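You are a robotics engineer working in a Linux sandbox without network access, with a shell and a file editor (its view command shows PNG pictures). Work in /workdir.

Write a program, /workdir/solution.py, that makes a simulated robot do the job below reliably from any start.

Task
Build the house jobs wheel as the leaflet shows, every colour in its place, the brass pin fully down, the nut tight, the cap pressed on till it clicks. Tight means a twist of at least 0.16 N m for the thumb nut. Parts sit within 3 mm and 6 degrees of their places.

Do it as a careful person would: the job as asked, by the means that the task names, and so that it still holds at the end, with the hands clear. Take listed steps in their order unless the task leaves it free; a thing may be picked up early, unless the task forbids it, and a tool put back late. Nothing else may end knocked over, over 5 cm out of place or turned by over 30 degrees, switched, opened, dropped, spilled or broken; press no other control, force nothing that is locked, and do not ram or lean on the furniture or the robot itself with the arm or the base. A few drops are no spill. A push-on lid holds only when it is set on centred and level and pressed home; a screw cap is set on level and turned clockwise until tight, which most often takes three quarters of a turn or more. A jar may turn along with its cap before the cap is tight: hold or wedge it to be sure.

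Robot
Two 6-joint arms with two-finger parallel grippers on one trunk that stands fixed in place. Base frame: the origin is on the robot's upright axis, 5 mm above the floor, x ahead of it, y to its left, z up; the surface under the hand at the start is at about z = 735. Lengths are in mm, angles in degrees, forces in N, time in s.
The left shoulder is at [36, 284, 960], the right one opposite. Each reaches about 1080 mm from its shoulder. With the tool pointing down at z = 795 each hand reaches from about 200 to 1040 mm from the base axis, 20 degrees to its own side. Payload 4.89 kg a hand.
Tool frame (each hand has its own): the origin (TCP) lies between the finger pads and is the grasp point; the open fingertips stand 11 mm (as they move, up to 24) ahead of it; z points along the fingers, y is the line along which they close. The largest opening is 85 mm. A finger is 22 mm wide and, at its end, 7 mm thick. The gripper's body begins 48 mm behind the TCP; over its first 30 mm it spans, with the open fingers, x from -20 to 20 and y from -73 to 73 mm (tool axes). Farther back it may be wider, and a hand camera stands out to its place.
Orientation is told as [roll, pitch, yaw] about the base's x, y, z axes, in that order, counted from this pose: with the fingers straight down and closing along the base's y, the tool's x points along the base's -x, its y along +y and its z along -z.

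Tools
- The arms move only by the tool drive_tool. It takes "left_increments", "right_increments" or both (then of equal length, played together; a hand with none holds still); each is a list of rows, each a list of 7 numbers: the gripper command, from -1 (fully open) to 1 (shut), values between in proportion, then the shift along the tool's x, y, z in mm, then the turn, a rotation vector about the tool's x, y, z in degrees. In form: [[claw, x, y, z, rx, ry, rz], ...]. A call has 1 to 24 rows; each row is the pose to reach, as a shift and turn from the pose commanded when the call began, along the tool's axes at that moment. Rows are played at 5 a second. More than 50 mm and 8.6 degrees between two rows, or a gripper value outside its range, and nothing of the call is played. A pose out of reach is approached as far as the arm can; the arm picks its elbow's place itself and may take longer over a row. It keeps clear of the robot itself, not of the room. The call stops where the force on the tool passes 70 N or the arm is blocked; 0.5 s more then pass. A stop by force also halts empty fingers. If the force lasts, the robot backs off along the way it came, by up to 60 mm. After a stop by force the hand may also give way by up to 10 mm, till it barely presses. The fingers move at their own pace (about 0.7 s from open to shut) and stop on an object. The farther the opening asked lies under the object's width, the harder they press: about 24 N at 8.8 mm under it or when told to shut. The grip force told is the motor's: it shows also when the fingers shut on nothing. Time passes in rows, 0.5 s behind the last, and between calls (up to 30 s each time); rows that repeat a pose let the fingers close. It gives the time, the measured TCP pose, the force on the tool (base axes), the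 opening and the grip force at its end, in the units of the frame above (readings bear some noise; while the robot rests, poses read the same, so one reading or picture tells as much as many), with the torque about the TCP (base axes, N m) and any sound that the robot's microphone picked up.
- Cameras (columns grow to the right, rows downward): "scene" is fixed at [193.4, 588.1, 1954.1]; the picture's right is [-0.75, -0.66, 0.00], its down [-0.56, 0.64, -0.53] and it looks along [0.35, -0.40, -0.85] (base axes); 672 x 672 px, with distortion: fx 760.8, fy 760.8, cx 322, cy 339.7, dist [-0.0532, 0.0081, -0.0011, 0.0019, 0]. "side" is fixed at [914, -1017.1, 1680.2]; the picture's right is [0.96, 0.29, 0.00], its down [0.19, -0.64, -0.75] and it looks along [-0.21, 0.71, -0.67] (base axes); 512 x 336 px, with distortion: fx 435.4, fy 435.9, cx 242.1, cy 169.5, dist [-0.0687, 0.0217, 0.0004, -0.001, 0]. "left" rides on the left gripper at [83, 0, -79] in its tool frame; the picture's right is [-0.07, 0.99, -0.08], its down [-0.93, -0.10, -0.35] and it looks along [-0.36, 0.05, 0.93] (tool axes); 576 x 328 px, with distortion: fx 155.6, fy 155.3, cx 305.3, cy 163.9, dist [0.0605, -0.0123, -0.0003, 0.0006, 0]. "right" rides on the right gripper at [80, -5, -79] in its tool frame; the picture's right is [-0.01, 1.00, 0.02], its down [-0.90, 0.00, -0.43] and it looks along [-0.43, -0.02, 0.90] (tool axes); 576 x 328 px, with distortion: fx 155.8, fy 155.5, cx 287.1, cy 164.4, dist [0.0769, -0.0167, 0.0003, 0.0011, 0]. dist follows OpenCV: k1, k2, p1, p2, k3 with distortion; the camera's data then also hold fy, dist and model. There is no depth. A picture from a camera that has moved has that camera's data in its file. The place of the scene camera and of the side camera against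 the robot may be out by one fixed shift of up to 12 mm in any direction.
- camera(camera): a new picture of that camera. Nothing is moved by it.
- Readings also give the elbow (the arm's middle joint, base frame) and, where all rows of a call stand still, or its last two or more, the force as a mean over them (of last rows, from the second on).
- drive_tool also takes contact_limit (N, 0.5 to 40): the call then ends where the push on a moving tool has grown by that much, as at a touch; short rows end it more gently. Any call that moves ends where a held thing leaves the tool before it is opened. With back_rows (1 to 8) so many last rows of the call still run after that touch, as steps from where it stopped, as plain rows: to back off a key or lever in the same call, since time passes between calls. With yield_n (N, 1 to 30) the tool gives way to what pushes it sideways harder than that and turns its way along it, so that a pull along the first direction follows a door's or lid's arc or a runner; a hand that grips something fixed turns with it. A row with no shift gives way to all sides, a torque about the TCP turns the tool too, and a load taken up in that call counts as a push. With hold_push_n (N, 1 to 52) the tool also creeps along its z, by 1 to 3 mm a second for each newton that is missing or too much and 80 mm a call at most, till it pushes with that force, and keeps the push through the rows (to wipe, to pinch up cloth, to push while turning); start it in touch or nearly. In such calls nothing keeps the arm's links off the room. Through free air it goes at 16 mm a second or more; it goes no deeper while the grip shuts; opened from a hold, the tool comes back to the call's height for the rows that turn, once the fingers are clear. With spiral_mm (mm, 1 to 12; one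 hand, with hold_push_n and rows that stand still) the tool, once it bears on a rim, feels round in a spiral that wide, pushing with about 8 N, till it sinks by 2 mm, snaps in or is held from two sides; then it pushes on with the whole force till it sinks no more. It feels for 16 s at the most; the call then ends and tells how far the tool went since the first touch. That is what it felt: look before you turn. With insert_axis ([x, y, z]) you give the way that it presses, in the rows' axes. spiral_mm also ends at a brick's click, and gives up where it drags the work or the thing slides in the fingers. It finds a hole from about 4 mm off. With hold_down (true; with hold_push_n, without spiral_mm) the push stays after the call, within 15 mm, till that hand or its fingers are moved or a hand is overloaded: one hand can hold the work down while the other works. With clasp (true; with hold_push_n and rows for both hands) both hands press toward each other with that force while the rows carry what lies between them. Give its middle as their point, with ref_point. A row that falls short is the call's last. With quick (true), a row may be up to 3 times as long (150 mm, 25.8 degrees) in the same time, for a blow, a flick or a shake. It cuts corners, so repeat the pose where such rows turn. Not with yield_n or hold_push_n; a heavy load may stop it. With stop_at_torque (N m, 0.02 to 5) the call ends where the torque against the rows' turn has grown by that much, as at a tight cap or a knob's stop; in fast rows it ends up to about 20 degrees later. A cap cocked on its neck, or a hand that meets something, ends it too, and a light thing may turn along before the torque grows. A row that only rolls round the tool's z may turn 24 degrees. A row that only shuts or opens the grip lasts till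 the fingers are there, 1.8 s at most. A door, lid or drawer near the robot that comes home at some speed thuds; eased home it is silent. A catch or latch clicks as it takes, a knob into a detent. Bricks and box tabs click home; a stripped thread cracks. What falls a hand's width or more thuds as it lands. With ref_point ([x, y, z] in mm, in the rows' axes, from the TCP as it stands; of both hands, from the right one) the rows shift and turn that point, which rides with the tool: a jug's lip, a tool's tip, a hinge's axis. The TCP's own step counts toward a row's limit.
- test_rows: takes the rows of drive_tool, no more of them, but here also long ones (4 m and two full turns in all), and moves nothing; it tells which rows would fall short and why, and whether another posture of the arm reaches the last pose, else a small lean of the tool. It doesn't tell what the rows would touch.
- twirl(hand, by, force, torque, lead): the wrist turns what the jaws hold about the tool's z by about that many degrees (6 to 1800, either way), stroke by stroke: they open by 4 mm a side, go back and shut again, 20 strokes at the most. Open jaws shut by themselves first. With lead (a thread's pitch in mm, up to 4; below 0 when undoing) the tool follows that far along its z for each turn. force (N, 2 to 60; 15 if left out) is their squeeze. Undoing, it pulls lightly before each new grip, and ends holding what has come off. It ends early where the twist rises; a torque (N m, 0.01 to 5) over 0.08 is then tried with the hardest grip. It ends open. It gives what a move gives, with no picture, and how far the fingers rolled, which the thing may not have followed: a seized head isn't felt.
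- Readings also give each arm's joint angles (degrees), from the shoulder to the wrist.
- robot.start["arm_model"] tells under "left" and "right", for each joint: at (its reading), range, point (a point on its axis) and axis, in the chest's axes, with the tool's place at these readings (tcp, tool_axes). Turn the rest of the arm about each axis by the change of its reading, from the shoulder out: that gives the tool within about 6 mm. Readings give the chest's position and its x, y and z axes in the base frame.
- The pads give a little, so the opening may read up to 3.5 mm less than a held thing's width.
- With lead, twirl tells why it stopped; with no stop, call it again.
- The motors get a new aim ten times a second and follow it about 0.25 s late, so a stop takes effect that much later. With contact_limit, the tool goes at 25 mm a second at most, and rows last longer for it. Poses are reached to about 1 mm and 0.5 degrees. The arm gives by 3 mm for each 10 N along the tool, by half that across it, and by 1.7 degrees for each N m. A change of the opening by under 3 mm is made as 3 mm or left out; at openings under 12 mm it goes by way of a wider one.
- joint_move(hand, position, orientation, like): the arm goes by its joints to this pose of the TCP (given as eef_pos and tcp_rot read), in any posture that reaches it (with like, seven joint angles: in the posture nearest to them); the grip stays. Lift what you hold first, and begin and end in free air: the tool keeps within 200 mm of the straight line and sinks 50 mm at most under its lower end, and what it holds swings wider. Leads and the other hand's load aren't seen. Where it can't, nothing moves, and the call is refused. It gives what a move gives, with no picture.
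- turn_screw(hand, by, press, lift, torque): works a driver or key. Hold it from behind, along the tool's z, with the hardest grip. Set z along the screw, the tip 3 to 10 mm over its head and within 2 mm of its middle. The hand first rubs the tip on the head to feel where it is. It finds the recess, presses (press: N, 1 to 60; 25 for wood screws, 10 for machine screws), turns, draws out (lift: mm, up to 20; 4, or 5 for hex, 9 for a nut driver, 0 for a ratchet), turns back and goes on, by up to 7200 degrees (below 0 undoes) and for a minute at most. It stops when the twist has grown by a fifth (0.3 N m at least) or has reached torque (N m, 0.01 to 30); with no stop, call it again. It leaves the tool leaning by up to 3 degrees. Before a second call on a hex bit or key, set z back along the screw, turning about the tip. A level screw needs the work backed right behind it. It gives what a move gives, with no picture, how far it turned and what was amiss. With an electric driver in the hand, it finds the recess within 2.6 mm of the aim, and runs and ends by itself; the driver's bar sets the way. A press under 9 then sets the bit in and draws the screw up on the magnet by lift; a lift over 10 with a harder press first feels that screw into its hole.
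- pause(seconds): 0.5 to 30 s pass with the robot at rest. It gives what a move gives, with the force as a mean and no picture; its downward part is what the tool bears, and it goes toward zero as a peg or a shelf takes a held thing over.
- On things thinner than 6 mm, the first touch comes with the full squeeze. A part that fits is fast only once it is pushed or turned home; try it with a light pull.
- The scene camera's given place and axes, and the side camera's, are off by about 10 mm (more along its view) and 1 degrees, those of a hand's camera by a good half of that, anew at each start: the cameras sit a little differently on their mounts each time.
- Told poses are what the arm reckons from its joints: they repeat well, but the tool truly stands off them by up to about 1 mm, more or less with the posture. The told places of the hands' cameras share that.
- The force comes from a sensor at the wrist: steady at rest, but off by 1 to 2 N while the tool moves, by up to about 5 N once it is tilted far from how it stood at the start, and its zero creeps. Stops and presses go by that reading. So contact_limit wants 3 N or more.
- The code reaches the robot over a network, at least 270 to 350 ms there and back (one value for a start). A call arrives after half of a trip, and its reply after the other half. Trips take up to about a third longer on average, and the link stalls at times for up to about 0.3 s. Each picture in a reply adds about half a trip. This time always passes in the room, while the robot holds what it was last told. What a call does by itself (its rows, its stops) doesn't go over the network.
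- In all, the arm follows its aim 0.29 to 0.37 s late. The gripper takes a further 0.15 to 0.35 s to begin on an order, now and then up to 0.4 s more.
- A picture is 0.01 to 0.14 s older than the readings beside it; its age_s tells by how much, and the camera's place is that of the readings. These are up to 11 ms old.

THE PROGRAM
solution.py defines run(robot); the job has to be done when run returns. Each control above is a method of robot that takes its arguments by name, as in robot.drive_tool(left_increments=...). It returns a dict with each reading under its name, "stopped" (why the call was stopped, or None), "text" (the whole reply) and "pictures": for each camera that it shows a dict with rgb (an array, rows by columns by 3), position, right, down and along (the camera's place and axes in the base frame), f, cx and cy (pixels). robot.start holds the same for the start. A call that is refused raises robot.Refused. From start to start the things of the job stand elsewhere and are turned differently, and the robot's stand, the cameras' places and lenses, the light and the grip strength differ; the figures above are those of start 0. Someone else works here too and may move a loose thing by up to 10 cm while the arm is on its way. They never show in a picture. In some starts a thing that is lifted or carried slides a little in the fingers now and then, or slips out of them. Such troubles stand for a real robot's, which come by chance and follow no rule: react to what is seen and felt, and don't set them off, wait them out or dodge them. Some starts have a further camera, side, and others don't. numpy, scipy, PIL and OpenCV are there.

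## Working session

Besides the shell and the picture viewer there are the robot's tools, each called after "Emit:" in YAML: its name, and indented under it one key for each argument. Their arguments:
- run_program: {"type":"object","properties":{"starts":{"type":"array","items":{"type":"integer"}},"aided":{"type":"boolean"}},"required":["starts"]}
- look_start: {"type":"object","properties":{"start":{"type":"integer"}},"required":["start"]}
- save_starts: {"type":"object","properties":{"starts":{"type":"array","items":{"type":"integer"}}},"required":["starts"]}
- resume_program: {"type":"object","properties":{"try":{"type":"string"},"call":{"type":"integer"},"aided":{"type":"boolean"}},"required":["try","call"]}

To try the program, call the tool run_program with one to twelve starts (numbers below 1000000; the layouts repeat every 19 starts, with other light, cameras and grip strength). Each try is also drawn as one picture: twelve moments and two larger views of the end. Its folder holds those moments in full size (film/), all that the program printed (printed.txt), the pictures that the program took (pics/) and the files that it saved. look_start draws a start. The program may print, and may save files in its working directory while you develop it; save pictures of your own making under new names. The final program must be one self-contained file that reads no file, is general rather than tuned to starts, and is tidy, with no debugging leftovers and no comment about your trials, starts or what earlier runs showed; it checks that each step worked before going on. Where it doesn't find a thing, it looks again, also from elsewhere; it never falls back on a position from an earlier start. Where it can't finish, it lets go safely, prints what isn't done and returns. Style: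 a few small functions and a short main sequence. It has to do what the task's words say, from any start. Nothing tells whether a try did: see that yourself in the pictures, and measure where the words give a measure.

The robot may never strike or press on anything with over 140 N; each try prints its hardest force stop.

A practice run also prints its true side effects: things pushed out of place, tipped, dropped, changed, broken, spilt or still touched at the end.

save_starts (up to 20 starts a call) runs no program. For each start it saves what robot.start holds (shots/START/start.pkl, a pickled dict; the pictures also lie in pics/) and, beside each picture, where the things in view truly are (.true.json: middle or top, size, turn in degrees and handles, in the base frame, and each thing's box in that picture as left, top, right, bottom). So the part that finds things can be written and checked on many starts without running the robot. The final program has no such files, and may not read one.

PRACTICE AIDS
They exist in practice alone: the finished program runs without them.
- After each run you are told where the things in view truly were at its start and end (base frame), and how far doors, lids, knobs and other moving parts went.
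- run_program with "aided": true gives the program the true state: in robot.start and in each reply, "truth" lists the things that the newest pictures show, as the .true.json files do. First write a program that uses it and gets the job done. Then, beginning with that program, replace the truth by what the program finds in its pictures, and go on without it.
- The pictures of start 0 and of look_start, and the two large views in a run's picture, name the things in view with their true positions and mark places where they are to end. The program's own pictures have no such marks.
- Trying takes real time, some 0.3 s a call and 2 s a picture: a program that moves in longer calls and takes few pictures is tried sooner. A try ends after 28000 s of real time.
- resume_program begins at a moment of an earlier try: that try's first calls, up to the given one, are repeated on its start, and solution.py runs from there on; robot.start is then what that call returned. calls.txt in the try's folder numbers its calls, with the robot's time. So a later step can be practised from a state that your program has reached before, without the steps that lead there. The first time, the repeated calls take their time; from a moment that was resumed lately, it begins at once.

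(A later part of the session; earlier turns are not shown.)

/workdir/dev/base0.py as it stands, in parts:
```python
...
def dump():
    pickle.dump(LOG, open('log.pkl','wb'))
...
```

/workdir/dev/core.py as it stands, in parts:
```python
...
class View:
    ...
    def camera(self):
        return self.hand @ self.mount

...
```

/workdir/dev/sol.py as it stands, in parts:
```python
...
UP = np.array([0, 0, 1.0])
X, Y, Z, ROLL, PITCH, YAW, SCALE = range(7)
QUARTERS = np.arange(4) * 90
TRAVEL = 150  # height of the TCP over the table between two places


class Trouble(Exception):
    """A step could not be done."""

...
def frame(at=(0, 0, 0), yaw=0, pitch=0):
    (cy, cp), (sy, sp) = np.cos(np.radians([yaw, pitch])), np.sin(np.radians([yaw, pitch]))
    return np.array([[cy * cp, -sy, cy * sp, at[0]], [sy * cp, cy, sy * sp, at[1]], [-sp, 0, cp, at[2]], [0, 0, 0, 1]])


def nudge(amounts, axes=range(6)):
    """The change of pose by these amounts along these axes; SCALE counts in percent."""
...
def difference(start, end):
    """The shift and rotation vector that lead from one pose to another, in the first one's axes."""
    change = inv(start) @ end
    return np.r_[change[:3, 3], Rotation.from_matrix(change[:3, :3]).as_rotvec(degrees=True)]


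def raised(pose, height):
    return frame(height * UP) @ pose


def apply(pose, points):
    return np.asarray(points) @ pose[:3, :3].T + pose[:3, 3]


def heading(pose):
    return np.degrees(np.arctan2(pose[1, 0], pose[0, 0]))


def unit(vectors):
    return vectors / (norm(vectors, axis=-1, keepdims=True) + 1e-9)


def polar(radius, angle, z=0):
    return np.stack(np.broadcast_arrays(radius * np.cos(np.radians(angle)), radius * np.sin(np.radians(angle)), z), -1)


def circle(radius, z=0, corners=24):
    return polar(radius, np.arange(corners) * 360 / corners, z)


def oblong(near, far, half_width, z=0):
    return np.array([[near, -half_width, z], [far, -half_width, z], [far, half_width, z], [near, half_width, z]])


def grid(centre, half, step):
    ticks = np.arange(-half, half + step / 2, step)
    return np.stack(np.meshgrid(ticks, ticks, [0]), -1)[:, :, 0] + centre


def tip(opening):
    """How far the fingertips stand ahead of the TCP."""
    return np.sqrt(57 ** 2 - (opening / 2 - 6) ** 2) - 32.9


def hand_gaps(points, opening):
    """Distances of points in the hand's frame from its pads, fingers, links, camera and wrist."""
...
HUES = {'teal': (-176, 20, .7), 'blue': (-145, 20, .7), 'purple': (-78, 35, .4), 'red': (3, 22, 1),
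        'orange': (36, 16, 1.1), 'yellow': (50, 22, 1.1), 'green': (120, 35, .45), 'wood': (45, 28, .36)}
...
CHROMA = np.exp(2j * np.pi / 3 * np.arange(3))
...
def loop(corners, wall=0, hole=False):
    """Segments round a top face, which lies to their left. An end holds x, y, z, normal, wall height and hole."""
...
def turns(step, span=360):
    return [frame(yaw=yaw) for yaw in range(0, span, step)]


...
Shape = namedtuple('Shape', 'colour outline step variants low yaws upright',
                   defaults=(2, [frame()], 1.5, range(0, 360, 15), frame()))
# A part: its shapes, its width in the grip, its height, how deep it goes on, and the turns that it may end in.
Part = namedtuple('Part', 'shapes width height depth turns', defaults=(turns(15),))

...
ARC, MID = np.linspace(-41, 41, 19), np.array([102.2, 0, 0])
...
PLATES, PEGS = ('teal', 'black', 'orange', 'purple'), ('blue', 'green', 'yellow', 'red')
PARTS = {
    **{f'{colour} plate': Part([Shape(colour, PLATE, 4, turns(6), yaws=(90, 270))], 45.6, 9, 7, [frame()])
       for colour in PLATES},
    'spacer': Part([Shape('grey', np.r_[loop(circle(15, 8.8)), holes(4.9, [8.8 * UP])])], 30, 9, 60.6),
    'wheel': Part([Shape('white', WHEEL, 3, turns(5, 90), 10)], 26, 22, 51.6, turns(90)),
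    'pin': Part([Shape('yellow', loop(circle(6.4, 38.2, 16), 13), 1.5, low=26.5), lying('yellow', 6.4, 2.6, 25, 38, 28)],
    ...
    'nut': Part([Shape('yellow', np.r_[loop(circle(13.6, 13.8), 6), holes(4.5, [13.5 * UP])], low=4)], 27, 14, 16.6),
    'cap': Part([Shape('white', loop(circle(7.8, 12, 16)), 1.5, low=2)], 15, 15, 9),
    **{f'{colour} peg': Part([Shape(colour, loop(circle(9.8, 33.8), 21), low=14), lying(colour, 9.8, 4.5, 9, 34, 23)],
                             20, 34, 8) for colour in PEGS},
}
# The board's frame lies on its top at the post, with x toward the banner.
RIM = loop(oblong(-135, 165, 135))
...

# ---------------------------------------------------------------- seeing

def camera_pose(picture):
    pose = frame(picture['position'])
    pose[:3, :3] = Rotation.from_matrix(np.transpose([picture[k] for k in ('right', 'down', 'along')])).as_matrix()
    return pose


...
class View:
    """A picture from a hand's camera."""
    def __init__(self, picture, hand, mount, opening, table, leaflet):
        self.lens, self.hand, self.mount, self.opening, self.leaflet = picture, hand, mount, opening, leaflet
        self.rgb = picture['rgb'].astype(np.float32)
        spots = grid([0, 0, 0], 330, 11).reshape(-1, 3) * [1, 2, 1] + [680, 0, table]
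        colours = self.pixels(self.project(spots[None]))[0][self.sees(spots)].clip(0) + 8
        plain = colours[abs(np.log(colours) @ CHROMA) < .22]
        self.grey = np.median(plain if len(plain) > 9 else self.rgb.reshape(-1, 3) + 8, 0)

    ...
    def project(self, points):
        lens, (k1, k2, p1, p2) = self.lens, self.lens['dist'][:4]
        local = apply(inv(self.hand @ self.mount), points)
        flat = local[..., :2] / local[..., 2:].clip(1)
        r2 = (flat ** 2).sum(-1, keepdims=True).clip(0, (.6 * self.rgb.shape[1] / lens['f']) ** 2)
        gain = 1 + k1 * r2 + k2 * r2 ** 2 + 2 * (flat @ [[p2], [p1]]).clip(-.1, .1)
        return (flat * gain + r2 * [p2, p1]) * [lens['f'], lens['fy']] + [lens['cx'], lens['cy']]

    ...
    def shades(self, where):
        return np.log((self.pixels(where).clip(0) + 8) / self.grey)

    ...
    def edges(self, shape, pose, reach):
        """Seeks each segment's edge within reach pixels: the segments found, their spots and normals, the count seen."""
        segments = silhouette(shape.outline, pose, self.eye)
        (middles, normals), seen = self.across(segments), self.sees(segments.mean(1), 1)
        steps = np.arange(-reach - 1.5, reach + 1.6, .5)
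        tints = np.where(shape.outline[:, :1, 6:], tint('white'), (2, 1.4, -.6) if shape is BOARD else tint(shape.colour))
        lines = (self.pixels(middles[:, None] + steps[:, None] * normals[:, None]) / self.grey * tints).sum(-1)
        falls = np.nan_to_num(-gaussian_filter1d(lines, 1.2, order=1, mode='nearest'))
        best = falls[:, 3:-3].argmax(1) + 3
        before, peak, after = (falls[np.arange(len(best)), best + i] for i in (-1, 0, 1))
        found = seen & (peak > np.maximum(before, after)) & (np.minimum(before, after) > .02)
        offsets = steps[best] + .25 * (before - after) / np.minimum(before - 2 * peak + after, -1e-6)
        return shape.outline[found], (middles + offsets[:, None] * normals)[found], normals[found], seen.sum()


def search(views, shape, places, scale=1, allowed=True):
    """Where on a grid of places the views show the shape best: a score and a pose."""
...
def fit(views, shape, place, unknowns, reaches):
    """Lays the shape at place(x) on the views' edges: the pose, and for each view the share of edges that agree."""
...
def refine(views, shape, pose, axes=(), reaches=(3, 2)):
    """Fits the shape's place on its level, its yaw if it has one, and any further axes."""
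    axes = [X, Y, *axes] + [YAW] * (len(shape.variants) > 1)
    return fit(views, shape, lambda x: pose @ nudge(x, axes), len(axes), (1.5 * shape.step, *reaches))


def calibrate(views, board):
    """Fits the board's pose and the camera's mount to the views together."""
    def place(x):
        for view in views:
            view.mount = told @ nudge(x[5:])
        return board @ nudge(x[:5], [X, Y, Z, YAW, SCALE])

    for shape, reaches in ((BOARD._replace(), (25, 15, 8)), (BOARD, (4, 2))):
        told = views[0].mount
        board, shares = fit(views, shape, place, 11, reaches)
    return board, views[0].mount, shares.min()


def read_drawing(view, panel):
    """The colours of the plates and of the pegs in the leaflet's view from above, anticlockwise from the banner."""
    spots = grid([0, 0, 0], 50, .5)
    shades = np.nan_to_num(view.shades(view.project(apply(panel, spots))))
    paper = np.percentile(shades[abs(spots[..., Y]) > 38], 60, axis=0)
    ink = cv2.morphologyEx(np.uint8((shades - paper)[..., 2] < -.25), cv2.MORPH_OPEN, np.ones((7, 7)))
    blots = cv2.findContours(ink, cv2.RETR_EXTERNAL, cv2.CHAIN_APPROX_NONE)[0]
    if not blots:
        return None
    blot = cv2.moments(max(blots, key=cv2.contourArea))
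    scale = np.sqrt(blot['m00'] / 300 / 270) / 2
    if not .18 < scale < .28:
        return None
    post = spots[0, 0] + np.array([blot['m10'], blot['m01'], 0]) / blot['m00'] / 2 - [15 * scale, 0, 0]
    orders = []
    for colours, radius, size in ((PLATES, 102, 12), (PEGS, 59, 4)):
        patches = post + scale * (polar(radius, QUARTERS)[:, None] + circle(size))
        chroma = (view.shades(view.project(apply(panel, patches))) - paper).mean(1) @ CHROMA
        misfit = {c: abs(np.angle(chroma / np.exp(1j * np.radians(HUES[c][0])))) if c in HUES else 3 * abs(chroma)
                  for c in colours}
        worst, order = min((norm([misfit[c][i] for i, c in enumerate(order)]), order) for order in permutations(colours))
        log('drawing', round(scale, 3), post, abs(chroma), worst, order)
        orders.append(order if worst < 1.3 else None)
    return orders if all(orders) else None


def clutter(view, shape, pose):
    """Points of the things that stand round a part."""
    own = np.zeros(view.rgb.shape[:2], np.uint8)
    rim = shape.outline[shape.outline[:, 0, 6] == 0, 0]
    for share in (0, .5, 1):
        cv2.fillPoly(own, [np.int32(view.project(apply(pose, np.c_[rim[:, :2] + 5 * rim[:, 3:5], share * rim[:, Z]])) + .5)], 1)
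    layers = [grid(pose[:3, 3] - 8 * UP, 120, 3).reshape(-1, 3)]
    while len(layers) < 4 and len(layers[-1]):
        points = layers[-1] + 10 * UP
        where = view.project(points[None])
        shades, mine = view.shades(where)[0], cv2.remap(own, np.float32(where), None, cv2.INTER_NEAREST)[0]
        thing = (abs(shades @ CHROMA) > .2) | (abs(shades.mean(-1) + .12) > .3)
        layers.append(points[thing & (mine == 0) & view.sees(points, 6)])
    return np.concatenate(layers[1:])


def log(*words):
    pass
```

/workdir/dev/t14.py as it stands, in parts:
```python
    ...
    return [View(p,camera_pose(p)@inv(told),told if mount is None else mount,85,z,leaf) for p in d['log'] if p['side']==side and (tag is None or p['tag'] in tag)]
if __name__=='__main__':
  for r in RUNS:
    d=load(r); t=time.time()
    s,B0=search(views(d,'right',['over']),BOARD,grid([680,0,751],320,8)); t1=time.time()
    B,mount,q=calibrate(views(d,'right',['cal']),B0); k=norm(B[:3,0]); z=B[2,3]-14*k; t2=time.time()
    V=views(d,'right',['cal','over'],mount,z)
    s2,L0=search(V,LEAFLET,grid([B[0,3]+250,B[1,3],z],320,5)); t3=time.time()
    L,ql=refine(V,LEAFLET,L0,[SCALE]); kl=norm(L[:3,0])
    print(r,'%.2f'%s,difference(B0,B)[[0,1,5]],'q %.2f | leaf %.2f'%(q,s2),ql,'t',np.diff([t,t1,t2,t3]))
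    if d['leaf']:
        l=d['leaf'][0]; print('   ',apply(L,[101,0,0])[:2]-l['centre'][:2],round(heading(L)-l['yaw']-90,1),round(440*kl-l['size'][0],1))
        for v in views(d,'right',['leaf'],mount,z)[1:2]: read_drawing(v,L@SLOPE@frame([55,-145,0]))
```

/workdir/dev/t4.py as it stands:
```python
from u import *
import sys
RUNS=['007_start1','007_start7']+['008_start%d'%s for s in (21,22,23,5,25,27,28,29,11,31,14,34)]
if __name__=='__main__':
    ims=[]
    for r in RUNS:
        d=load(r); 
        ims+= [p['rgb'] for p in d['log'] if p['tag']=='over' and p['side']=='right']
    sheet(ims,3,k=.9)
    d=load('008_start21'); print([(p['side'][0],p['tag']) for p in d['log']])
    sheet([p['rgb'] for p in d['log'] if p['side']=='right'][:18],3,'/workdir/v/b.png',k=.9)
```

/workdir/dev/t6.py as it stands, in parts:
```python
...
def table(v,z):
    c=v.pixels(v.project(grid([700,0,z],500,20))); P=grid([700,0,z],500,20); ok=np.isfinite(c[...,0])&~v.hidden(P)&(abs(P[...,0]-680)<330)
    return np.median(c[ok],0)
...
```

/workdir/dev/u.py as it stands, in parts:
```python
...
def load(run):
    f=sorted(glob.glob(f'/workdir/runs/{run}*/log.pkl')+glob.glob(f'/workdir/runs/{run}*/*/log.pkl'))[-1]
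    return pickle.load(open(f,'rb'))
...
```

```bash
cd /workdir/dev && python - <<'E'
s=open('sol.py').read()
a=s.index("# The board's frame lies"); b=s.index("# ---------------------------------------------------------------- seeing")
s=s[:a]+'''# The board's frame lies on its top at the post, with x toward the banner. Its bare wood is a square round the post.
RIM = loop(oblong(-135, 165, 135))
WOOD = Shape('wood', loop(oblong(-135, 135, 135)), 8, turns(3, 90))
BOARD = Shape('wood', np.r_[RIM[(abs(RIM.mean(1)[:, :2] - [15, 0]) < [138, 123]).any(1)],
                            loop(oblong(132.6, 158.2, 119.5, 1)[::-1])], 5, turns(90))
# The leaflet's frame lies at the middle of its front edge, from which the page rises with its drawing of the board.
SLOPE = frame(pitch=-60)
PANEL = SLOPE @ frame([45.3, -130, 0]) @ np.diag([.247, .247, .247, 1])
PAGE = loop(apply(SLOPE, oblong(0, 330, 220)))
LEAFLET = Shape('white', np.r_[PAGE[PAGE[:, :, Z].max(1) < 85], loop(apply(PANEL, oblong(-135, 165, 135))[::-1])], 5,
                [nudge(change, [YAW, SCALE]) for change in product(range(-24, 25, 3), range(-16, 10, 2))])
DRAWING = Shape('black', RIM, 5, turns(90))


'''+s[b:]
a=s.index("def read_drawing"); b=s.index("def clutter")
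s=s[:a]+'''def colour_order(view, drawing, colours, radius, size):
    """The order of four colours round the drawing's post, anticlockwise from the banner, or None if it is unclear."""
    def chroma(spots):
        return np.median(view.shades(view.project(apply(drawing, spots))), 1) @ CHROMA

    seen = chroma(polar(radius, QUARTERS)[:, None] + circle(size)) - chroma(polar(170, np.r_[70:110, 250:290])[None])
    misfit = {colour: abs(np.angle(seen / np.exp(1j * np.radians(HUES[colour][0])))) if colour in HUES else 3 * abs(seen)
              for colour in colours}
    worst, order = min((norm([misfit[c][i] for i, c in enumerate(order)]), order) for order in permutations(colours))
    log('drawing', abs(seen), worst, order)
    return order if worst < 1.2 else None


'''+s[b:]
s=s.replace("""    for shape, reaches in ((BOARD._replace(), (25, 15, 8)), (BOARD, (4, 2))):
        told = views[0].mount
        board, shares = fit(views, shape, place, 11, reaches)
    return board, views[0].mount, shares.min()""","""    for shape, reaches in ((BOARD._replace(), (25, 15, 8)), (BOARD, (4, 2))):
        board, shares = fit(views, shape, place, 11, reaches)
        mount = views[0].mount
    return shares.min(), board, mount""").replace("def calibrate(views, board):","def calibrate(views, board, mount):").replace("view.mount = told @","view.mount = mount @")
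s=s.replace("Part = namedtuple('Part', 'shapes width height depth turns', defaults=(turns(15),))","Part = namedtuple('Part', 'shapes width height depth turns force', defaults=(turns(15), 0))")
s=s.replace("low=2)], 15, 15, 9),","low=2)], 15, 15, 9, force=50),").replace("20, 34, 8) for colour","20, 34, 8, force=30) for colour")
s=s[:s.index("def log(")]+'''# ---------------------------------------------------------------- moving

class Hand:
    """An arm with its gripper and its camera. It keeps its own estimate of the board, which shares the arm's errors."""

    def __init__(self, robot, side):
        self.robot, self.side, self.sign = robot, side, 1 if side == 'left' else -1
        self.base = np.add(robot.start['chest position'], robot.start['arm_model'][side]['point'][0])
        self.read(robot.start)
        self.aim, self.opening, self.table, self.board, self.leaflet = self.pose, 85, 737, None, None
        self.mount = self.told_mount = inv(self.pose) @ camera_pose(robot.start['pictures'][side])

    def read(self, reply):
        self.reply, self.width = reply, reply[f'{self.side}_gripper_width']
        self.pose = frame(reply[f'{self.side}_eef_pos'])
        self.pose[:3, :3] = Rotation.from_euler('xyz', reply[f'{self.side}_tcp_rot'], degrees=True).as_matrix()

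    @property
    def scale(self):
        return norm(self.board[:3, X])

    def posture(self, pose):
        """How far the arm stretches at this pose, and the roll of its last joint."""
        wrist, offset = pose[:3, 3] + 242 * pose[:3, Z] - self.base, -127 * self.sign
        bearing = np.arctan2(wrist[Y], wrist[X]) - np.arcsin(offset / max(128, norm(wrist[:2])))
        sideways = np.array([-np.sin(bearing), np.cos(bearing), 0])
        ahead = unit(np.cross(sideways, pose[:3, Z]))
        roll = np.degrees(np.arctan2(-ahead @ pose[:3, Y], ahead @ pose[:3, X]))
        return norm(wrist - 100 * ahead - offset * sideways), roll

    def cost(self, pose, opening, things, floor):
        """How awkward a pose is among the points of things, over a floor; infinite if it can't be taken."""
        stretch, roll = self.posture(pose)
        if not 160 < stretch < REACH or abs(roll) > 168 or apply(pose, HEELS)[:, Z].min() < floor + 6:
            return np.inf
        page = apply(inv(pose) @ self.leaflet @ SLOPE, grid([220, 0, 0], 220, 20).reshape(-1, 3) * [.75, 1, 1])
        page_gap = hand_gaps(page, opening).min()
        gap = hand_gaps(apply(inv(pose), things), opening).min(initial=page_gap - 12)
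        return max(0, 10 - gap) ** 2 + abs(roll) / 30 + 40 * norm(pose[:2, Z]) if page_gap > 6 else np.inf

    def safe(self, pose):
        """The pose, drawn back toward the shoulder till it is in reach and free to turn before the leaflet."""
        while self.posture(pose)[0] > REACH or (self.leaflet is not None and apply(
                inv(self.leaflet @ SLOPE) @ pose, [0 * UP, 200 * UP])[:, Z].min() < 110):
            pose = frame(10 * unit((self.base - pose[:3, 3]) * [1, 1, 0])) @ pose
        return pose

    def between(self, start, end, share):
        """A pose on the way between two others that turns the wrist the way round that its joint allows."""
        pose = (1 - share) * start + share * end
        pose[:3, :3] = Rotation.align_vectors([pose[:3, Z]], [UP])[0].as_matrix()
        roll = (1 - share) * self.posture(start)[1] + share * self.posture(end)[1]
        return pose @ frame(yaw=roll - self.posture(pose)[1])

    def drive(self, poses, **options):
        """Plays the poses as rows, and tells whether they ran to their end."""
        for first in range(0, len(poses), 24):
            rows = [[1 - self.opening / 42.5, *difference(self.aim, pose) * [-1, 1, -1, -1, 1, -1]]
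                    for pose in poses[first:first + 24]]
            self.read(self.robot.drive_tool(**{f'{self.side}_increments': np.array(rows).tolist()}, **options))
            self.aim = poses[first + len(rows) - 1]
            if self.reply['stopped'] or 'hold_push_n' in options or norm(difference(self.aim, self.pose)) > 6:
                self.aim = self.pose
                return False
        return True

    def follow(self, corners):
        """Moves briskly through the corners."""
        poses = []
        for start, end in zip([self.aim, *corners], corners):
            way = [self.between(start, end, share) for share in np.linspace(0, 1, 9)]
            steps = norm(np.reshape([difference(*pair) for pair in zip(way, way[1:])], (8, 2, 3)), axis=2)
            if steps.max() > .02:
                rows = int(8 * (steps / [44, 7.6]).max()) + 1
                poses += [self.between(start, end, (row + 1) / rows) for row in range(rows)] + [end]
        if not self.drive(poses or [self.aim]):
            raise Trouble(f'the {self.side} arm was held up')

    def go(self, pose):
        """Travels to a pose: up, across before the leaflet, and down."""
        start, end = (raised(p, max(0, self.table + TRAVEL - p[Z, 3])) for p in (self.aim, pose))
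        corners = [start, self.safe(start), self.safe(end), end]
        self.follow([corner for corner in corners if self.posture(corner)[0] < REACH + 5] + [pose])

    def slide(self, pose, pace, limit=4):
        """Moves straight by pace mm a row, and stops at a touch."""
        rows = int(norm(pose[:3, 3] - self.aim[:3, 3]) / pace) + 1
        self.drive([self.between(self.aim, pose, (row + 1) / rows) for row in range(rows)], contact_limit=limit)

    def lower(self, height, pace):
        self.slide(raised(self.aim, height - self.aim[Z, 3]), pace)

    def push(self, force, rows=8, **options):
        """Presses straight down."""
        self.drive([self.aim] * rows, hold_push_n=force, insert_axis=(self.aim[Z, :3] * [1, -1, 1]).tolist(), **options)

    def grip(self, opening):
        self.opening = opening
        self.drive([self.aim] * 2)

    def park(self):
        self.go(frame([430, 462 * self.sign, self.table + 300]))

    def look(self):
        picture = self.robot.camera(camera=self.side)['pictures'][self.side]
        self.pose = camera_pose(picture) @ inv(self.told_mount)
        lag = difference(self.aim, self.pose)
        self.aim = self.aim @ nudge(lag - .7 * lag.clip(-.6, .6))
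        return View(picture, self.pose, self.mount, self.width, self.table, self.leaflet)

    def look_at(self, point, yaw, pitch, distance):
        """A picture with the point a little ahead of the camera, at this distance."""
        self.go(self.safe(frame(point, yaw, pitch) @ frame([80 - .12 * distance, 0, distance - 79])))
        return self.look()


class Bench:
    """The two hands, of which one works at a time, the latest pictures of the table, and what has been built."""

    def __init__(self, robot):
        self.left, self.right = Hand(robot, 'left'), Hand(robot, 'right')
        self.hand, self.views, self.built = self.left, [], {}

    def use(self, hand):
        if hand is not self.hand:
            self.hand.park()
            self.hand = hand
        return hand

    def assembly(self):
        """Points of the post and of the parts round it, in the board's frame."""
        points = [circle(4, z, 6) for z in range(30, 61, 10)]
        for name, seat in self.built.items():
            points += [apply(seat, circle(PARTS[name].width / 2, PARTS[name].height, 12))]
        return np.concatenate(points)


# ---------------------------------------------------------------- finding

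def find_board(hand):
    """Finds the board and calibrates the hand's camera on it."""
    for x, y in ((640, 0), (560, 0), (660, 80), (660, -80), (500, 0)):
        hand.go(frame([x, y, hand.table + 310]))
        score, wood = search([hand.look()], WOOD, grid([680, 0, hand.table + 14], 320, WOOD.step))
        if score > .25:
            views = [hand.look_at(wood[:3, 3] - [15, 0, 0], yaw - 25 * hand.sign, pitch, distance) for yaw, pitch, distance
                     in ((0, -25, 230), (-90, 15, 230), (-60, -15, 210), (0, 0, 210), (70, -15, 210), (100, 15, 230))]
            share, board, mount = max((calibrate(views, wood @ turn, hand.mount) for turn in turns(90)), key=lambda f: f[0])
            log('calibrated', score, share, board[:3, 3], heading(board), norm(board[:3, 0]), difference(hand.told_mount, mount))
            if share > .8:
                hand.board, hand.mount, hand.table = board, mount, apply(board, -14 * UP)[Z]
                for view in views:
                    view.mount = mount
                return views
    raise Trouble('the board was not found')


def read_leaflet(hand, views):
    """Finds the leaflet and reads the orders of the plates and of the pegs from it."""
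    middle = hand.board[:3, 3] * [1, 1, 0] + hand.table * UP
    for aside in (0, -80, 80, 0):
        views = [*views, hand.look_at(middle + [80, aside, 0], 0, -15, 310)]
        score, leaflet = search(views, LEAFLET, grid(middle + [250, 0, 3.5], 320, LEAFLET.step))
        if score > .3:
            hand.leaflet, shares = refine(views, LEAFLET, leaflet, [SCALE])
            drawing = hand.leaflet @ PANEL
            pose = frame(drawing[:3, 3], heading(hand.leaflet), -46) @ frame([52, 0, 56])
            hand.go(pose if hand.posture(pose)[0] < REACH else hand.safe(pose))
            view = hand.look()
            view.leaflet = None
            drawing, share = refine([view], DRAWING, drawing, [SCALE])
            log('leaflet', score, shares, hand.leaflet[:3, 3], heading(hand.leaflet), 440 * norm(hand.leaflet[:3, 0]), share)
            orders = colour_order(view, drawing, PLATES, 102, 12), colour_order(view, drawing, PEGS, 56, 4)
            if share > .75 and all(orders):
                return orders
        views, hand.leaflet = [], hand.go(hand.safe(raised(hand.aim, 50)))
    raise Trouble('the leaflet could not be read')


def survey(hand, shift=0):
    """Pictures of the hand's half of the table."""
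    views, (x, y, _), hand.opening = [], hand.board[:3, 3], 85
    for ahead, aside, pitch in ((x + 60, 0, -15), (x + 75, 280, 0), (x + 185, 470, -20), (640, 470, 0), (560, 200, 0),
                                (420, 60, 0), (420, 430, 0)):
        hand.go(hand.safe(frame([ahead - shift, y + hand.sign * (aside + shift), hand.table + 190], 0, pitch)))
        views.append(hand.look())
    return views


def best_match(views, shapes, centre, half, scale, allowed):
    """The score, pose and shape of the best match for any of the shapes round a centre."""
    grids = [grid(centre, half, shape.step) for shape in shapes]
    return max(((*search(views, shape, places, scale, allowed(places)), shape) for shape, places in zip(shapes, grids)),
               key=lambda match: match[0])


def look_over(bench, point, opening):
    """A picture from above a point on the table, by the hand that suits it."""
    hand = bench.use(bench.left if point[Y] + 140 * bench.hand.sign > 0 else bench.right)
    poses = [frame(point, yaw, pitch) @ frame([20, aside, TRAVEL])
             for yaw, pitch, aside in product((0, -30, 30), range(0, -41, -10), (0, -50, 50))]
    costs = [hand.cost(pose, opening, np.empty((0, 3)), hand.table + 50) + abs(apply(inv(pose), point)[Y]) / 5 for pose in poses]
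    hand.opening = opening
    hand.go(poses[np.argmin(costs)] if min(costs) < np.inf else hand.safe(poses[0]))
    return hand.look()


def find_part(bench, name):
    """Finds a loose part and looks at it from above: its shape, its pose and the picture."""
    def allowed(places):
        on_board = (abs(apply(inv(bench.hand.board), places)[..., :2] - [15, 0]) < [150, 135]).all(-1)
        return ~np.any([on_board] + [norm(places - spot, axis=-1) < 15 for spot in tried], 0)

    part, scale = PARTS[name], bench.hand.scale
    for shift in (None, 40, -40):
        if shift:
            bench.views = [view for hand in sorted((bench.left, bench.right), key=lambda h: h is not bench.hand)
                           for view in survey(bench.use(hand), shift)]
        tried = []
        while len(tried) < 3:
            score, guess, _ = best_match(bench.views, part.shapes, [690, 0, bench.hand.table], (440, 760), scale, allowed)
            if score < .25:
                break
            view = look_over(bench, guess[:3, 3], part.width * scale + SLACK)
            near, pose, shape = best_match([view], part.shapes, [*guess[:2, 3], bench.hand.table], 180, scale, allowed)
            pose, share = refine([view], shape, pose) if near > .3 else (guess, 0)
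            log('seek', name, score, guess[:2, 3], near, pose[:2, 3], share, 'lying' * (shape is not part.shapes[0]))
            if share > .7 and norm(pose[:2, 3] - guess[:2, 3]) > 25:
                view = look_over(bench, pose[:3, 3], part.width * scale + SLACK)
                pose, share = refine([view], shape, pose)
            if share > .7:
                return shape, pose, view
            tried.append(guess[:3, 3])
    raise Trouble(f'the {name} was not found')


def find_seat(hand, name, seat, held):
    """Looks at the board, with the hand turned as it will put the part on, and tells where the part is to sit."""
    for distance in (140, 170, 220):
        pose = hand.board @ seat @ inv(held)
        pose[:3, 3] = hand.board[:3, 3]
        pose = pose @ frame([-40, 0, distance])
        hand.go(hand.safe(raised(pose, max(0, hand.table + TRAVEL - pose[Z, 3]))))
        view = hand.look()
        if name == 'wheel':
            cv2.fillPoly(view.rgb, [np.int32(view.project(apply(view.hand @ held, circle(76, 4))))], (np.nan,) * 3)
        board, share = refine([view], BOARD, hand.board)
        log('board', share, difference(hand.board, board)[[X, Y, YAW]])
        if share < .8:
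            score, wood = search([view], WOOD, grid(hand.board[:3, 3], 320, WOOD.step), hand.scale)
            if score > .1:
                hand.board = max((refine([view], BOARD, wood @ turn) for turn in turns(90)),
                                 key=lambda f: f[0][:3, X] @ hand.board[:3, X])[0]
            continue
        hand.board = board
        if name == 'pin' or 'peg' in name:
            wheel, share = refine([view], PARTS['wheel'].shapes[0], board @ frame(9 * UP))
            log('wheel', share, difference(board, wheel)[[X, Y, YAW]])
            board = wheel @ frame(-9 * UP) if share > .6 else board
        return board @ seat
    raise Trouble('the board was lost from sight')


# ---------------------------------------------------------------- handling

def grasp(part, shape, pose, yaw, pitch):
    """The hand's pose that takes a part with its lowest fingertip corner at the shape's height."""
    scale, off_centre = norm(pose[:3, X]), np.clip(pitch / 2, -7, 7)
    height = shape.low * scale + (11 - abs(off_centre)) * abs(np.sin(np.radians(pitch)))
    return frame(pose[:3, 3] + height * UP, heading(pose) + yaw, pitch) @ frame([-off_centre, 0, tip(part.width * scale)])


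def plan(bench, part, shape, pose, view, seat):
    """The yaw and pitch to take a part with, and the turn to put it on with, that leave the hand the most room."""
    hand, things, opening = bench.hand, clutter(view, shape, pose), part.width * bench.hand.scale + SLACK
    built, options = apply(hand.board, bench.assembly()), []
    built = built[built[:, Z] > apply(hand.board @ seat, (shape.low + 1) * UP)[Z]]
    for yaw, pitch in product(shape.yaws, (0, *range(-35, 36, 10)) if shape is part.shapes[0] else range(-60, 61, 5)):
        taking = grasp(part, shape, pose, yaw, pitch)
        if hand.posture(raised(taking, hand.table + TRAVEL - taking[Z, 3]))[0] < REACH:
            options.append((hand.cost(taking, opening, things, pose[Z, 3]), yaw, pitch))
    least, best = np.inf, None
    for cost, yaw, pitch in sorted(options):
        grip = inv(pose @ shape.upright) @ grasp(part, shape, pose, yaw, pitch)
        for turn in part.turns if cost < least else []:
            putting = hand.board @ seat @ turn @ grip
            total = cost + hand.cost(putting, opening, built, hand.board[Z, 3] + 9)
            if total < least and hand.posture(raised(putting, hand.table + TRAVEL - putting[Z, 3]))[0] < REACH:
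                least, best = total, (yaw, pitch, turn)
    log('plan', least, min(options, default=0), best and (best[0] + heading(pose), best[1], heading(best[2])))
    if best is None:
        raise Trouble('a part lies out of reach')
    return best


def in_hand(hand, shape, held):
    view = hand.look()
    pose, share = refine([view], shape, view.hand @ held, reaches=(5, 3, 2))
    log('in hand', share, difference(view.hand @ held, pose)[[X, Y, YAW]], (inv(view.hand) @ pose - held)[:3, 3], hand.width)
    return inv(view.hand) @ pose, share


def pick(hand, part, shape, pose, view, yaw, pitch):
    """Looks at the part once more from close by and takes it: its pose in the hand's frame."""
    taking = grasp(part, shape, pose, yaw, pitch)
    hand.go(raised(taking, 58 - shape.low))
    views = [view, hand.look()]
    lifted, shares = refine(views, shape, pose, [Z])
    log('close', shares, difference(pose, lifted))
    pose, shares = (lifted, shares) if 3.5 < lifted[Z, 3] - pose[Z, 3] < 20 else refine(views, shape, pose)
    if shares.min() < .6:
        raise Trouble('the part has moved')
    check('part', pose)
    taking = grasp(part, shape, pose, yaw, pitch)
    hand.follow([raised(taking, 46 - shape.low)])
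    hand.slide(taking, 4)
    if hand.pose[Z, 3] > taking[Z, 3] + 2.5:
        raise Trouble('the fingers met something')
    hand.grip(0)
    held = inv(hand.pose) @ pose
    held[Y, 3] = 0
    return held


def check_grip(hand, part):
    if abs(hand.width + 1 - part.width * hand.scale) > 3:
        raise Trouble('the part is not in the hand')


def insert(hand, part, goal):
    """Lowers the part on to its seat, feeling for the way in where it catches."""
    for height, pace in ((goal[Z, 3] + part.depth * hand.scale - 5, 2), (goal[Z, 3] - 1, 3.5)):
        hand.lower(height, pace)
        if part.force and hand.pose[Z, 3] > height + 2.5:
            hand.push(15)
        if hand.pose[Z, 3] > height + 2.5:
            hand.push(max(10, part.force), 2, spiral_mm=3)
        log('insert', hand.pose[:3, 3] - goal[:3, 3])
        if hand.pose[Z, 3] > height + 3.5:
            return False
    if part.force:
        hand.push(part.force)
    return True


def put(hand, name, shape, held, seat):
    """Carries the part to the board and puts it on its seat."""
    part = PARTS[name]
    in_hand(hand, shape, held)
    for _ in range(3):
        check_grip(hand, part)
        place = find_seat(hand, name, seat, held @ shape.upright) @ inv(shape.upright)
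        check_grip(hand, part)
        seen, share = in_hand(hand, shape, held)
        if len(part.turns) < 5 and share > .7:
            held = seen
        above = part.depth * hand.scale
        hand.go(raised(place @ inv(held), above + 8))
        check_grip(hand, part)
        in_hand(hand, shape, held)
        check('held', hand.pose @ held @ shape.upright)
        hand.follow([raised(place @ inv(held), above + 4)])
        if insert(hand, part, place @ inv(held)):
            return
    raise Trouble(f'the {name} would not go on')


def tighten(hand, seat):
    """Runs the nut down the post, stroke by stroke, till it is tight."""
    width, lead = PARTS['nut'].width * hand.scale, 1.25 * hand.scale
    pose = frame(apply(hand.board @ seat, 3.5 * UP) + tip(width) * UP)
    pose = pose @ frame(yaw=161 - hand.posture(pose)[1])
    hand.go(raised(pose, 30))
    hand.look()
    hand.slide(pose, 4)
    for _ in range(12):
        hand.grip(0)
        for _ in range(2):
            if not hand.drive([hand.aim @ frame(-lead * turn / 360 * UP, -turn) for turn in np.arange(1, 15) * 11.5],
                              stop_at_torque=.25):
                log('tight', hand.pose[Z, 3] - pose[Z, 3])
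                hand.grip(width + SLACK)
                return
        hand.grip(width + SLACK)
        for _ in range(2):
            hand.drive([hand.aim @ frame(yaw=turn) for turn in np.arange(1, 8) * 23])
        hand.look()
        check('held', hand.pose)
    raise Trouble('the nut did not come tight')


def fit_part(bench, name, seat):
    """Finds a part, puts it on its seat in the board's frame and sees that it sits there."""
    part = PARTS[name]
    for _ in range(4):
        log('=====', name)
        shape, pose, view = find_part(bench, name)
        hand = bench.hand
        try:
            yaw, pitch, turn = plan(bench, part, shape, pose, view, seat)
            put(hand, name, shape, pick(hand, part, shape, pose, view, yaw, pitch), seat @ turn)
        except Trouble as trouble:
            log('TROUBLE', trouble)
            if hand.opening == 0 and hand.width > 4:
                hand.go(raised(grasp(part, shape, pose, yaw, pitch), 20))
                hand.lower(hand.aim[Z, 3] - 20, 3)
            hand.grip(max(hand.width, part.width) + SLACK)
            continue
        hand.grip(part.width * hand.scale + SLACK)
        hand.go(raised(hand.aim, 75))
        pose, share = refine([hand.look()], part.shapes[0], hand.board @ seat)
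        log('sits', share, difference(hand.board @ seat, pose)[[X, Y, YAW]])
        check('part', hand.board @ seat)
        if name == 'nut':
            tighten(hand, seat)
        bench.built[name] = seat
        return
    raise Trouble(f'the {name} could not be fitted')


def steps(plates, pegs):
    """The parts in the leaflet's order, each with its seat in the board's frame."""
    return {**{f'{colour} plate': turn @ frame(MID) for colour, turn in zip(plates, turns(90))},
            'spacer': frame(), 'wheel': frame(9 * UP), 'pin': frame(polar(36, -45, -8)), 'washer': frame(31 * UP),
            'nut': frame(44.5 * UP), 'cap': frame(51 * UP),
            **{f'{colour} peg': turn @ frame([56, 0, 9]) for colour, turn in zip(pegs, turns(90))}}


def run(robot):
    bench = Bench(robot)
    try:
        hand = bench.use(bench.right)
        plates, pegs = read_leaflet(hand, find_board(hand))
        bench.views, bench.left.leaflet = survey(hand), hand.leaflet
        find_board(bench.use(bench.left))
        bench.views += survey(bench.left)
        for name, seat in steps(plates, pegs).items():
            fit_part(bench, name, seat)
    except (Trouble, robot.Refused) as trouble:
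        print(f'Not done: {", ".join(name for name in PARTS if name not in bench.built)} ({trouble}).')
        bench.hand.grip(min(85, bench.hand.width + SLACK))
    bench.hand.park()


def log(*words):
    pass


def check(*words):
    pass
'''
s=s.replace("TRAVEL = 150  # height of the TCP over the table between two places\n","""TRAVEL = 150  # height of the TCP over the table between two places
REACH = 795  # longest stretch from the shoulder to the wrist
SLACK = 12  # how much wider than a part the fingers open
HEELS = [[-105, 0, 62], [55, 0, 75]]  # the corners of the hand that come lowest when it leans
""")
s=s.replace("""    ticks = np.arange(-half, half + step / 2, step)
    return np.stack(np.meshgrid(ticks, ticks, [0]), -1)""","""    ticks = [np.arange(-span, span + step / 2, step) for span in np.broadcast_to(half, 2)]
    return np.stack(np.meshgrid(*ticks, [0]), -1)""")
s=s.replace("spots = grid([0, 0, 0], 330, 11).reshape(-1, 3) * [1, 2, 1] + [680, 0, table]","spots = grid([680, 0, table], (330, 660), 15).reshape(-1, 3)")
s=s.replace("        found = seen & (peak","        seen &= np.isfinite(lines[:, len(steps) // 2])\n        found = seen & (peak")
open('sol.py','w').write(s)
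E
cat > tail.py <<'E'


# ======== debugging wrapper
import pickle as _pickle, time as _time, traceback as _tb
np.set_printoptions(precision=2, suppress=True, linewidth=200)
_run, _S = run, dict(truth=[], name='', clock=0, n=0)
_LOG = []
_NAME = {'teal plate': 'dishes plate', 'black plate': 'bins plate', 'orange plate': 'hob plate', 'purple plate': 'alarms plate', 'spacer': 'spacer', 'wheel': 'rota wheel', 'pin': 'stop pin', 'washer': 'washer', 'nut': 'thumb nut', 'cap': 'end cap'}
def _fmt(w):
    if isinstance(w, (float, np.floating)): return '%.2f' % w
    if isinstance(w, tuple): return '(' + ' '.join(map(_fmt, w)) + ')'
    return str(w)
def log(*words):
    if words[0] == '=====': _S['name'] = words[1]
    _LOG.append('%4d %5.0f ' % (_S['n'], _S['clock']) + ' '.join(map(_fmt, words)))
def check(what, pose):
    c = apply(pose, PARTS[_S['name']].height / 2 * UP + [-9.3 * ('plate' in _S['name']), 0, 0])
    T = [t for t in _S['truth'] if t['name'] == _NAME.get(_S['name'], 'room peg')]
    if T:
        t = min(T, key=lambda t: norm(t['centre'] - c)); log('  truth-' + what, t['centre'] - c, t['centre'], 'yaw', t['yaw'], 'tilt', t['tilt'], [b['centre'][:2] + [b['yaw']] for b in _S['truth'] if b['name'] == 'jobs board'])
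class _Robot:
    def __init__(s, robot): s.r, s.start, s.Refused, s.calls = robot, robot.start, robot.Refused, []
    def __getattr__(s, name):
        def call(**k):
            r = getattr(s.r, name)(**k); _S['n'] += 1
            keep = dict(r)
            if name == 'camera':
                _S['truth'] = r.get('truth') or []
                keep['pictures'] = {c: {**p, 'rgb': cv2.imencode('.png', p['rgb'])[1]} for c, p in r['pictures'].items()}
            else:
                _S['clock'] = r['clock']; side = 'left' if 'left_increments' in k or k.get('hand') == 'left' else 'right'
                ex = [l for l in r['text'].split('\n') if not l.startswith(('left', 'right', 'chest', 'clock'))]
                if ex or len(k) > 1:
                    log('    >', side[0], {a: b for a, b in k.items() if 'incr' not in a and 'axis' not in a}, r[side + '_eef_pos'], 'F', r[side + '_ft_force'], 'Tz', r[side + '_torque'][2], 'w', r[side + '_gripper_width'], ' | '.join(ex).replace("the force on the tool changed by as much as was asked; the commanded pose now lies on the row's line, as far along as the tool got", 'CONTACT')[:230])
            s.calls.append((name, k, keep)); return r
        return call
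def run(robot):
    t0 = _time.time(); w = _Robot(robot)
    try: _run(w)
    except Exception: print(_tb.format_exc()[-900:])
    _pickle.dump((robot.start, w.calls), open('calls.pkl', 'wb')); open('log.txt', 'w').write('\n'.join(_LOG) + '\n')
    print('real', round(_time.time() - t0), 'clock', _S['clock'], 'troubles', sum('TROUBLE' in l for l in _LOG), 'spirals', sum('spiral_mm' in l for l in _LOG))
E
cat > mk.sh <<'E'
cd /workdir/dev && cat sol.py tail.py > ../solution.py && python -c "import ast;ast.parse(open('../solution.py').read())"
E
sh mk.sh
python - <<'E'
s=open('/workdir/dev/t14.py').read()
s=s[:s.index("if __name__")]+'''
if __name__=='__main__':
  for r in RUNS:
    d=load(r); t=time.time()
    s,B0=search(views(d,'right',['over']),WOOD,grid([680,0,751],320,8)); t1=time.time(); V=views(d,'right',['cal']); m=V[0].mount
    C=[calibrate(V,B0@t,m) for t in turns(90)]; q,B,mount=max(C,key=lambda c:c[0]); k=norm(B[:3,0]); z=B[2,3]-14*k; t2=time.time()
    V=views(d,'right',['cal','leafover'],mount,z)
    s2,L0=search(V,LEAFLET,grid([B[0,3]+250,B[1,3],z+3.5],320,5)); t3=time.time()
    L,ql=refine(V,LEAFLET,L0,[SCALE]); kl=norm(L[:3,0])
    print(r,'%.2f'%s,np.array([c[0] for c in C]),'| leaf %.2f'%(s2),ql,'t',np.diff([t,t1,t2,t3]))
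    if d['leaf']:
        l=d['leaf'][0]; v=views(d,'right',['leaf'],mount,z)[0]; D,q=refine([v],DRAWING,L@PANEL,[SCALE]); print('   ',apply(L,[101,0,0])[:2]-l['centre'][:2],round(heading(L)-l['yaw']-90,1),round(440*kl-l['size'][0],1),q)
        colour_order(v,D,PLATES,102,12),colour_order(v,D,PEGS,56,4)
'''
open('/workdir/dev/t14.py','w').write(s)
E
OMP_NUM_THREADS=1 python t14.py
```

```text
007_start1 0.69 [0.47 0.96 0.5  0.58] | leaf 0.47 [0.94 0.53 0.81 0.91 0.52 0.69 0.95] t [0.29 1.45 1.34]
    [ 0.12 -0.02] 0.1 2.5 [1.]
drawing [0.35 0.61 1.06 0.05] 0.1966683186990046 ('purple', 'teal', 'orange', 'black')
drawing [0.45 0.7  0.72 0.29] 0.25167497248983556 ('blue', 'red', 'yellow', 'green')
007_start7 0.39 [0.4  0.6  0.47 1.  ] | leaf 0.47 [0.92 1.   0.93 0.9  0.97 1.   0.94] t [0.26 1.39 1.36]
    [ 1.48 -1.41] -0.2 2.9 [0.68]
drawing [0.05 0.15 0.   0.3 ] 2.2124070394120974 ('teal', 'purple', 'black', 'orange')
drawing [0.17 0.63 0.58 0.75] 3.3504278933811946 ('blue', 'green', 'red', 'yellow')
008_start21 0.54 [0.97 0.28 0.57 0.37] | leaf 0.63 [0.92 1.   0.9  0.87 0.91 0.95 0.96] t [0.26 1.35 1.36]
    [ 1.34 -1.72] 0.1 0.9 [0.98]
drawing [0.59 0.35 0.92 0.06] 0.2988964686640555 ('teal', 'purple', 'orange', 'black')
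drawing [0.51 0.71 0.71 0.34] 0.1252446913821879 ('blue', 'red', 'yellow', 'green')
008_start22 0.69 [0.98 0.27 0.6  0.28] | leaf 0.55 [0.95 0.97 0.91 0.95 0.71 0.86 0.97] t [0.26 1.33 1.49]
    [-1.96 -5.64] 0.6 -8.5 [0.95]
drawing [0.35 0.57 0.86 0.07] 0.34005942761827873 ('purple', 'teal', 'orange', 'black')
drawing [0.53 0.69 0.67 0.34] 0.09318993398298264 ('blue', 'red', 'yellow', 'green')
008_start23 0.64 [0.35 0.52 0.44 0.99] | leaf 0.70 [0.8  0.93 0.86 0.78 0.97 0.38 0.91] t [0.27 1.46 1.38]
    [ 2.24 -2.99] -0.1 5.3 [0.98]
drawing [0.39 0.68 1.03 0.06] 0.32794492987679075 ('purple', 'teal', 'orange', 'black')
drawing [0.67 0.86 0.99 0.4 ] 0.16279037994484502 ('blue', 'red', 'yellow', 'green')
008_start5 0.48 [0.39 0.59 0.45 1.  ] | leaf 0.35 [1.   0.94 0.91 0.87 0.74 0.9  0.98] t [0.26 1.44 1.56]
    [ 2.14 -0.99] 0.4 4.7 [1.]
drawing [0.38 0.65 0.98 0.09] 0.385827723699456 ('purple', 'teal', 'orange', 'black')
drawing [0.49 0.71 0.72 0.34] 0.10255319962184703 ('blue', 'red', 'yellow', 'green')
008_start25 0.50 [0.33 0.53 0.44 1.  ] | leaf 0.47 [0.73 0.95 0.86 0.72 0.6  0.12 0.88] t [0.27 1.38 1.43]
    [-0.27 -0.26] -0.1 1.2 [0.95]
drawing [0.33 0.54 0.83 0.04] 0.258507818686165 ('purple', 'teal', 'orange', 'black')
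drawing [0.47 0.73 0.69 0.32] 0.17218506090442984 ('blue', 'red', 'yellow', 'green')
008_start27 0.62 [0.98 0.48 0.59 0.45] | leaf 0.52 [0.87 1.   0.84 0.8  0.97 1.   0.89] t [0.26 1.37 1.17]
    [-1.85 -0.77] -0.4 -0.4 [1.]
drawing [0.33 0.5  0.92 0.02] 0.18524588654068883 ('purple', 'teal', 'orange', 'black')
drawing [0.36 0.71 0.72 0.33] 0.2200579460263439 ('blue', 'red', 'yellow', 'green')
008_start28 0.57 [0.44 0.53 0.48 0.98] | leaf 0.53 [0.87 0.63 0.77 0.8  0.7  0.   0.95] t [0.25 1.27 1.25]
    [ 0.78 -0.87] 0.9 1.7 [0.93]
drawing [0.61 0.37 1.09 0.07] 0.2340997030262718 ('teal', 'purple', 'orange', 'black')
drawing [0.57 0.86 0.93 0.37] 0.2714958935275538 ('blue', 'red', 'yellow', 'green')
008_start29 0.55 [0.54 0.59 0.47 0.96] | leaf 0.51 [0.85 0.82 0.97 0.9  0.63 0.92 0.92] t [0.26 1.44 1.38]
    [-0.94 -5.02] 0.4 -8.3 [1.]
drawing [0.28 0.4  0.88 0.09] 0.40539924839256464 ('purple', 'teal', 'orange', 'black')
drawing [0.15 0.62 0.57 0.27] 0.6968601441209055 ('blue', 'red', 'yellow', 'green')
008_start11 0.56 [0.44 0.53 0.42 0.98] | leaf 0.45 [0.83 0.97 0.88 0.79 0.68 0.67 0.91] t [0.25 1.46 1.42]
    [1.02 1.25] 0.1 2.8 [0.98]
drawing [0.32 0.54 0.81 0.06] 0.31961735937324015 ('purple', 'teal', 'orange', 'black')
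drawing [0.5  0.65 0.63 0.31] 0.157192213221429 ('blue', 'red', 'yellow', 'green')
008_start31 0.44 [0.31 0.54 0.43 0.99] | leaf 0.61 [0.88 1.   0.88 0.8  0.77 0.84 0.88] t [0.26 1.36 1.34]
    [1.39 0.98] 0.8 4.8 [1.]
drawing [0.53 0.34 0.82 0.05] 0.31105533049075834 ('teal', 'purple', 'orange', 'black')
drawing [0.42 0.64 0.64 0.28] 0.11107221816695086 ('blue', 'red', 'yellow', 'green')
008_start14 0.39 [0.06 0.13 0.56 0.47] | leaf 0.57 [0.98 0.48 0.68 0.89 0.57 0.73 0.93] t [0.26 2.08 1.28]
    [2.78 0.33] 0.6 4.7 [0.96]
drawing [0.35 0.56 0.84 0.04] 0.2372254546123398 ('purple', 'teal', 'orange', 'black')
drawing [0.54 0.75 0.78 0.35] 0.15881401086165728 ('blue', 'red', 'yellow', 'green')
008_start34 0.63 [0.99 0.44 0.58 0.46] | leaf 0.65 [0.93 0.47 1.   0.68 0.87 0.   0.95] t [0.25 1.34 1.15]
    [ 0.6  -0.83] -0.4 2.7 [1.]
drawing [0.38 0.64 1.   0.06] 0.2726744436281004 ('purple', 'teal', 'orange', 'black')
drawing [0.31 0.61 0.6  0.26] 0.19342873575196684 ('blue', 'red', 'yellow', 'green')
```

```bash
cd /workdir/dev && cat > t16.py <<'E'
from t14 import *
CAL=pickle.load(open('cal.pkl','rb'))
for r in RUNS:
    d=load(r); s,B0=search(views(d,'right',['over']),WOOD,grid([680,0,751],320,8)); x=CAL[r,'right'][0]
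    print(r,s,B0[:3,3]-x[:3],(heading(B0)-x[3]+45)%90-45)
E
python t16.py
```

```text
007_start1 0.691407958911688 [-6.34 -6.88 -3.21] -1.3126236637360194
007_start7 0.39281237175113987 [ 10.69 -16.84  -3.7 ] 0.2370535630188897
008_start21 0.5423429539594196 [ 0.23 -1.85 -5.46] -0.518878214732716
008_start22 0.689113418605139 [-4.19  1.33  7.75] -0.6234793304157478
008_start23 0.6353523184464173 [-9.11  3.9  -9.73] -1.2143043426122802
008_start5 0.47830201250550364 [-6.84 -1.56  4.29] -1.423286744122123
008_start25 0.4960684525114307 [-2.91 -6.82  0.17] 0.7400195862767873
008_start27 0.6214720738231625 [ -8.38 -13.94  -5.19] 0.16996195934070357
008_start28 0.5697487417954422 [0.84 7.1  5.06] 0.909256598841381
008_start29 0.5471045686384517 [-10.07  -5.84   1.18] -1.2793313128079262
008_start11 0.5590923220411164 [ 4.83 -8.47 -5.9 ] -1.6626975308156204
008_start31 0.44195238951579474 [-0.1  -7.1   6.59] -0.3831782987004715
008_start14 0.393328742182701 [48.61 -9.73  3.95] -0.6145252117500561
008_start34 0.6259993078525758 [-1.64 -6.62 -1.67] 0.5370667199805155
```

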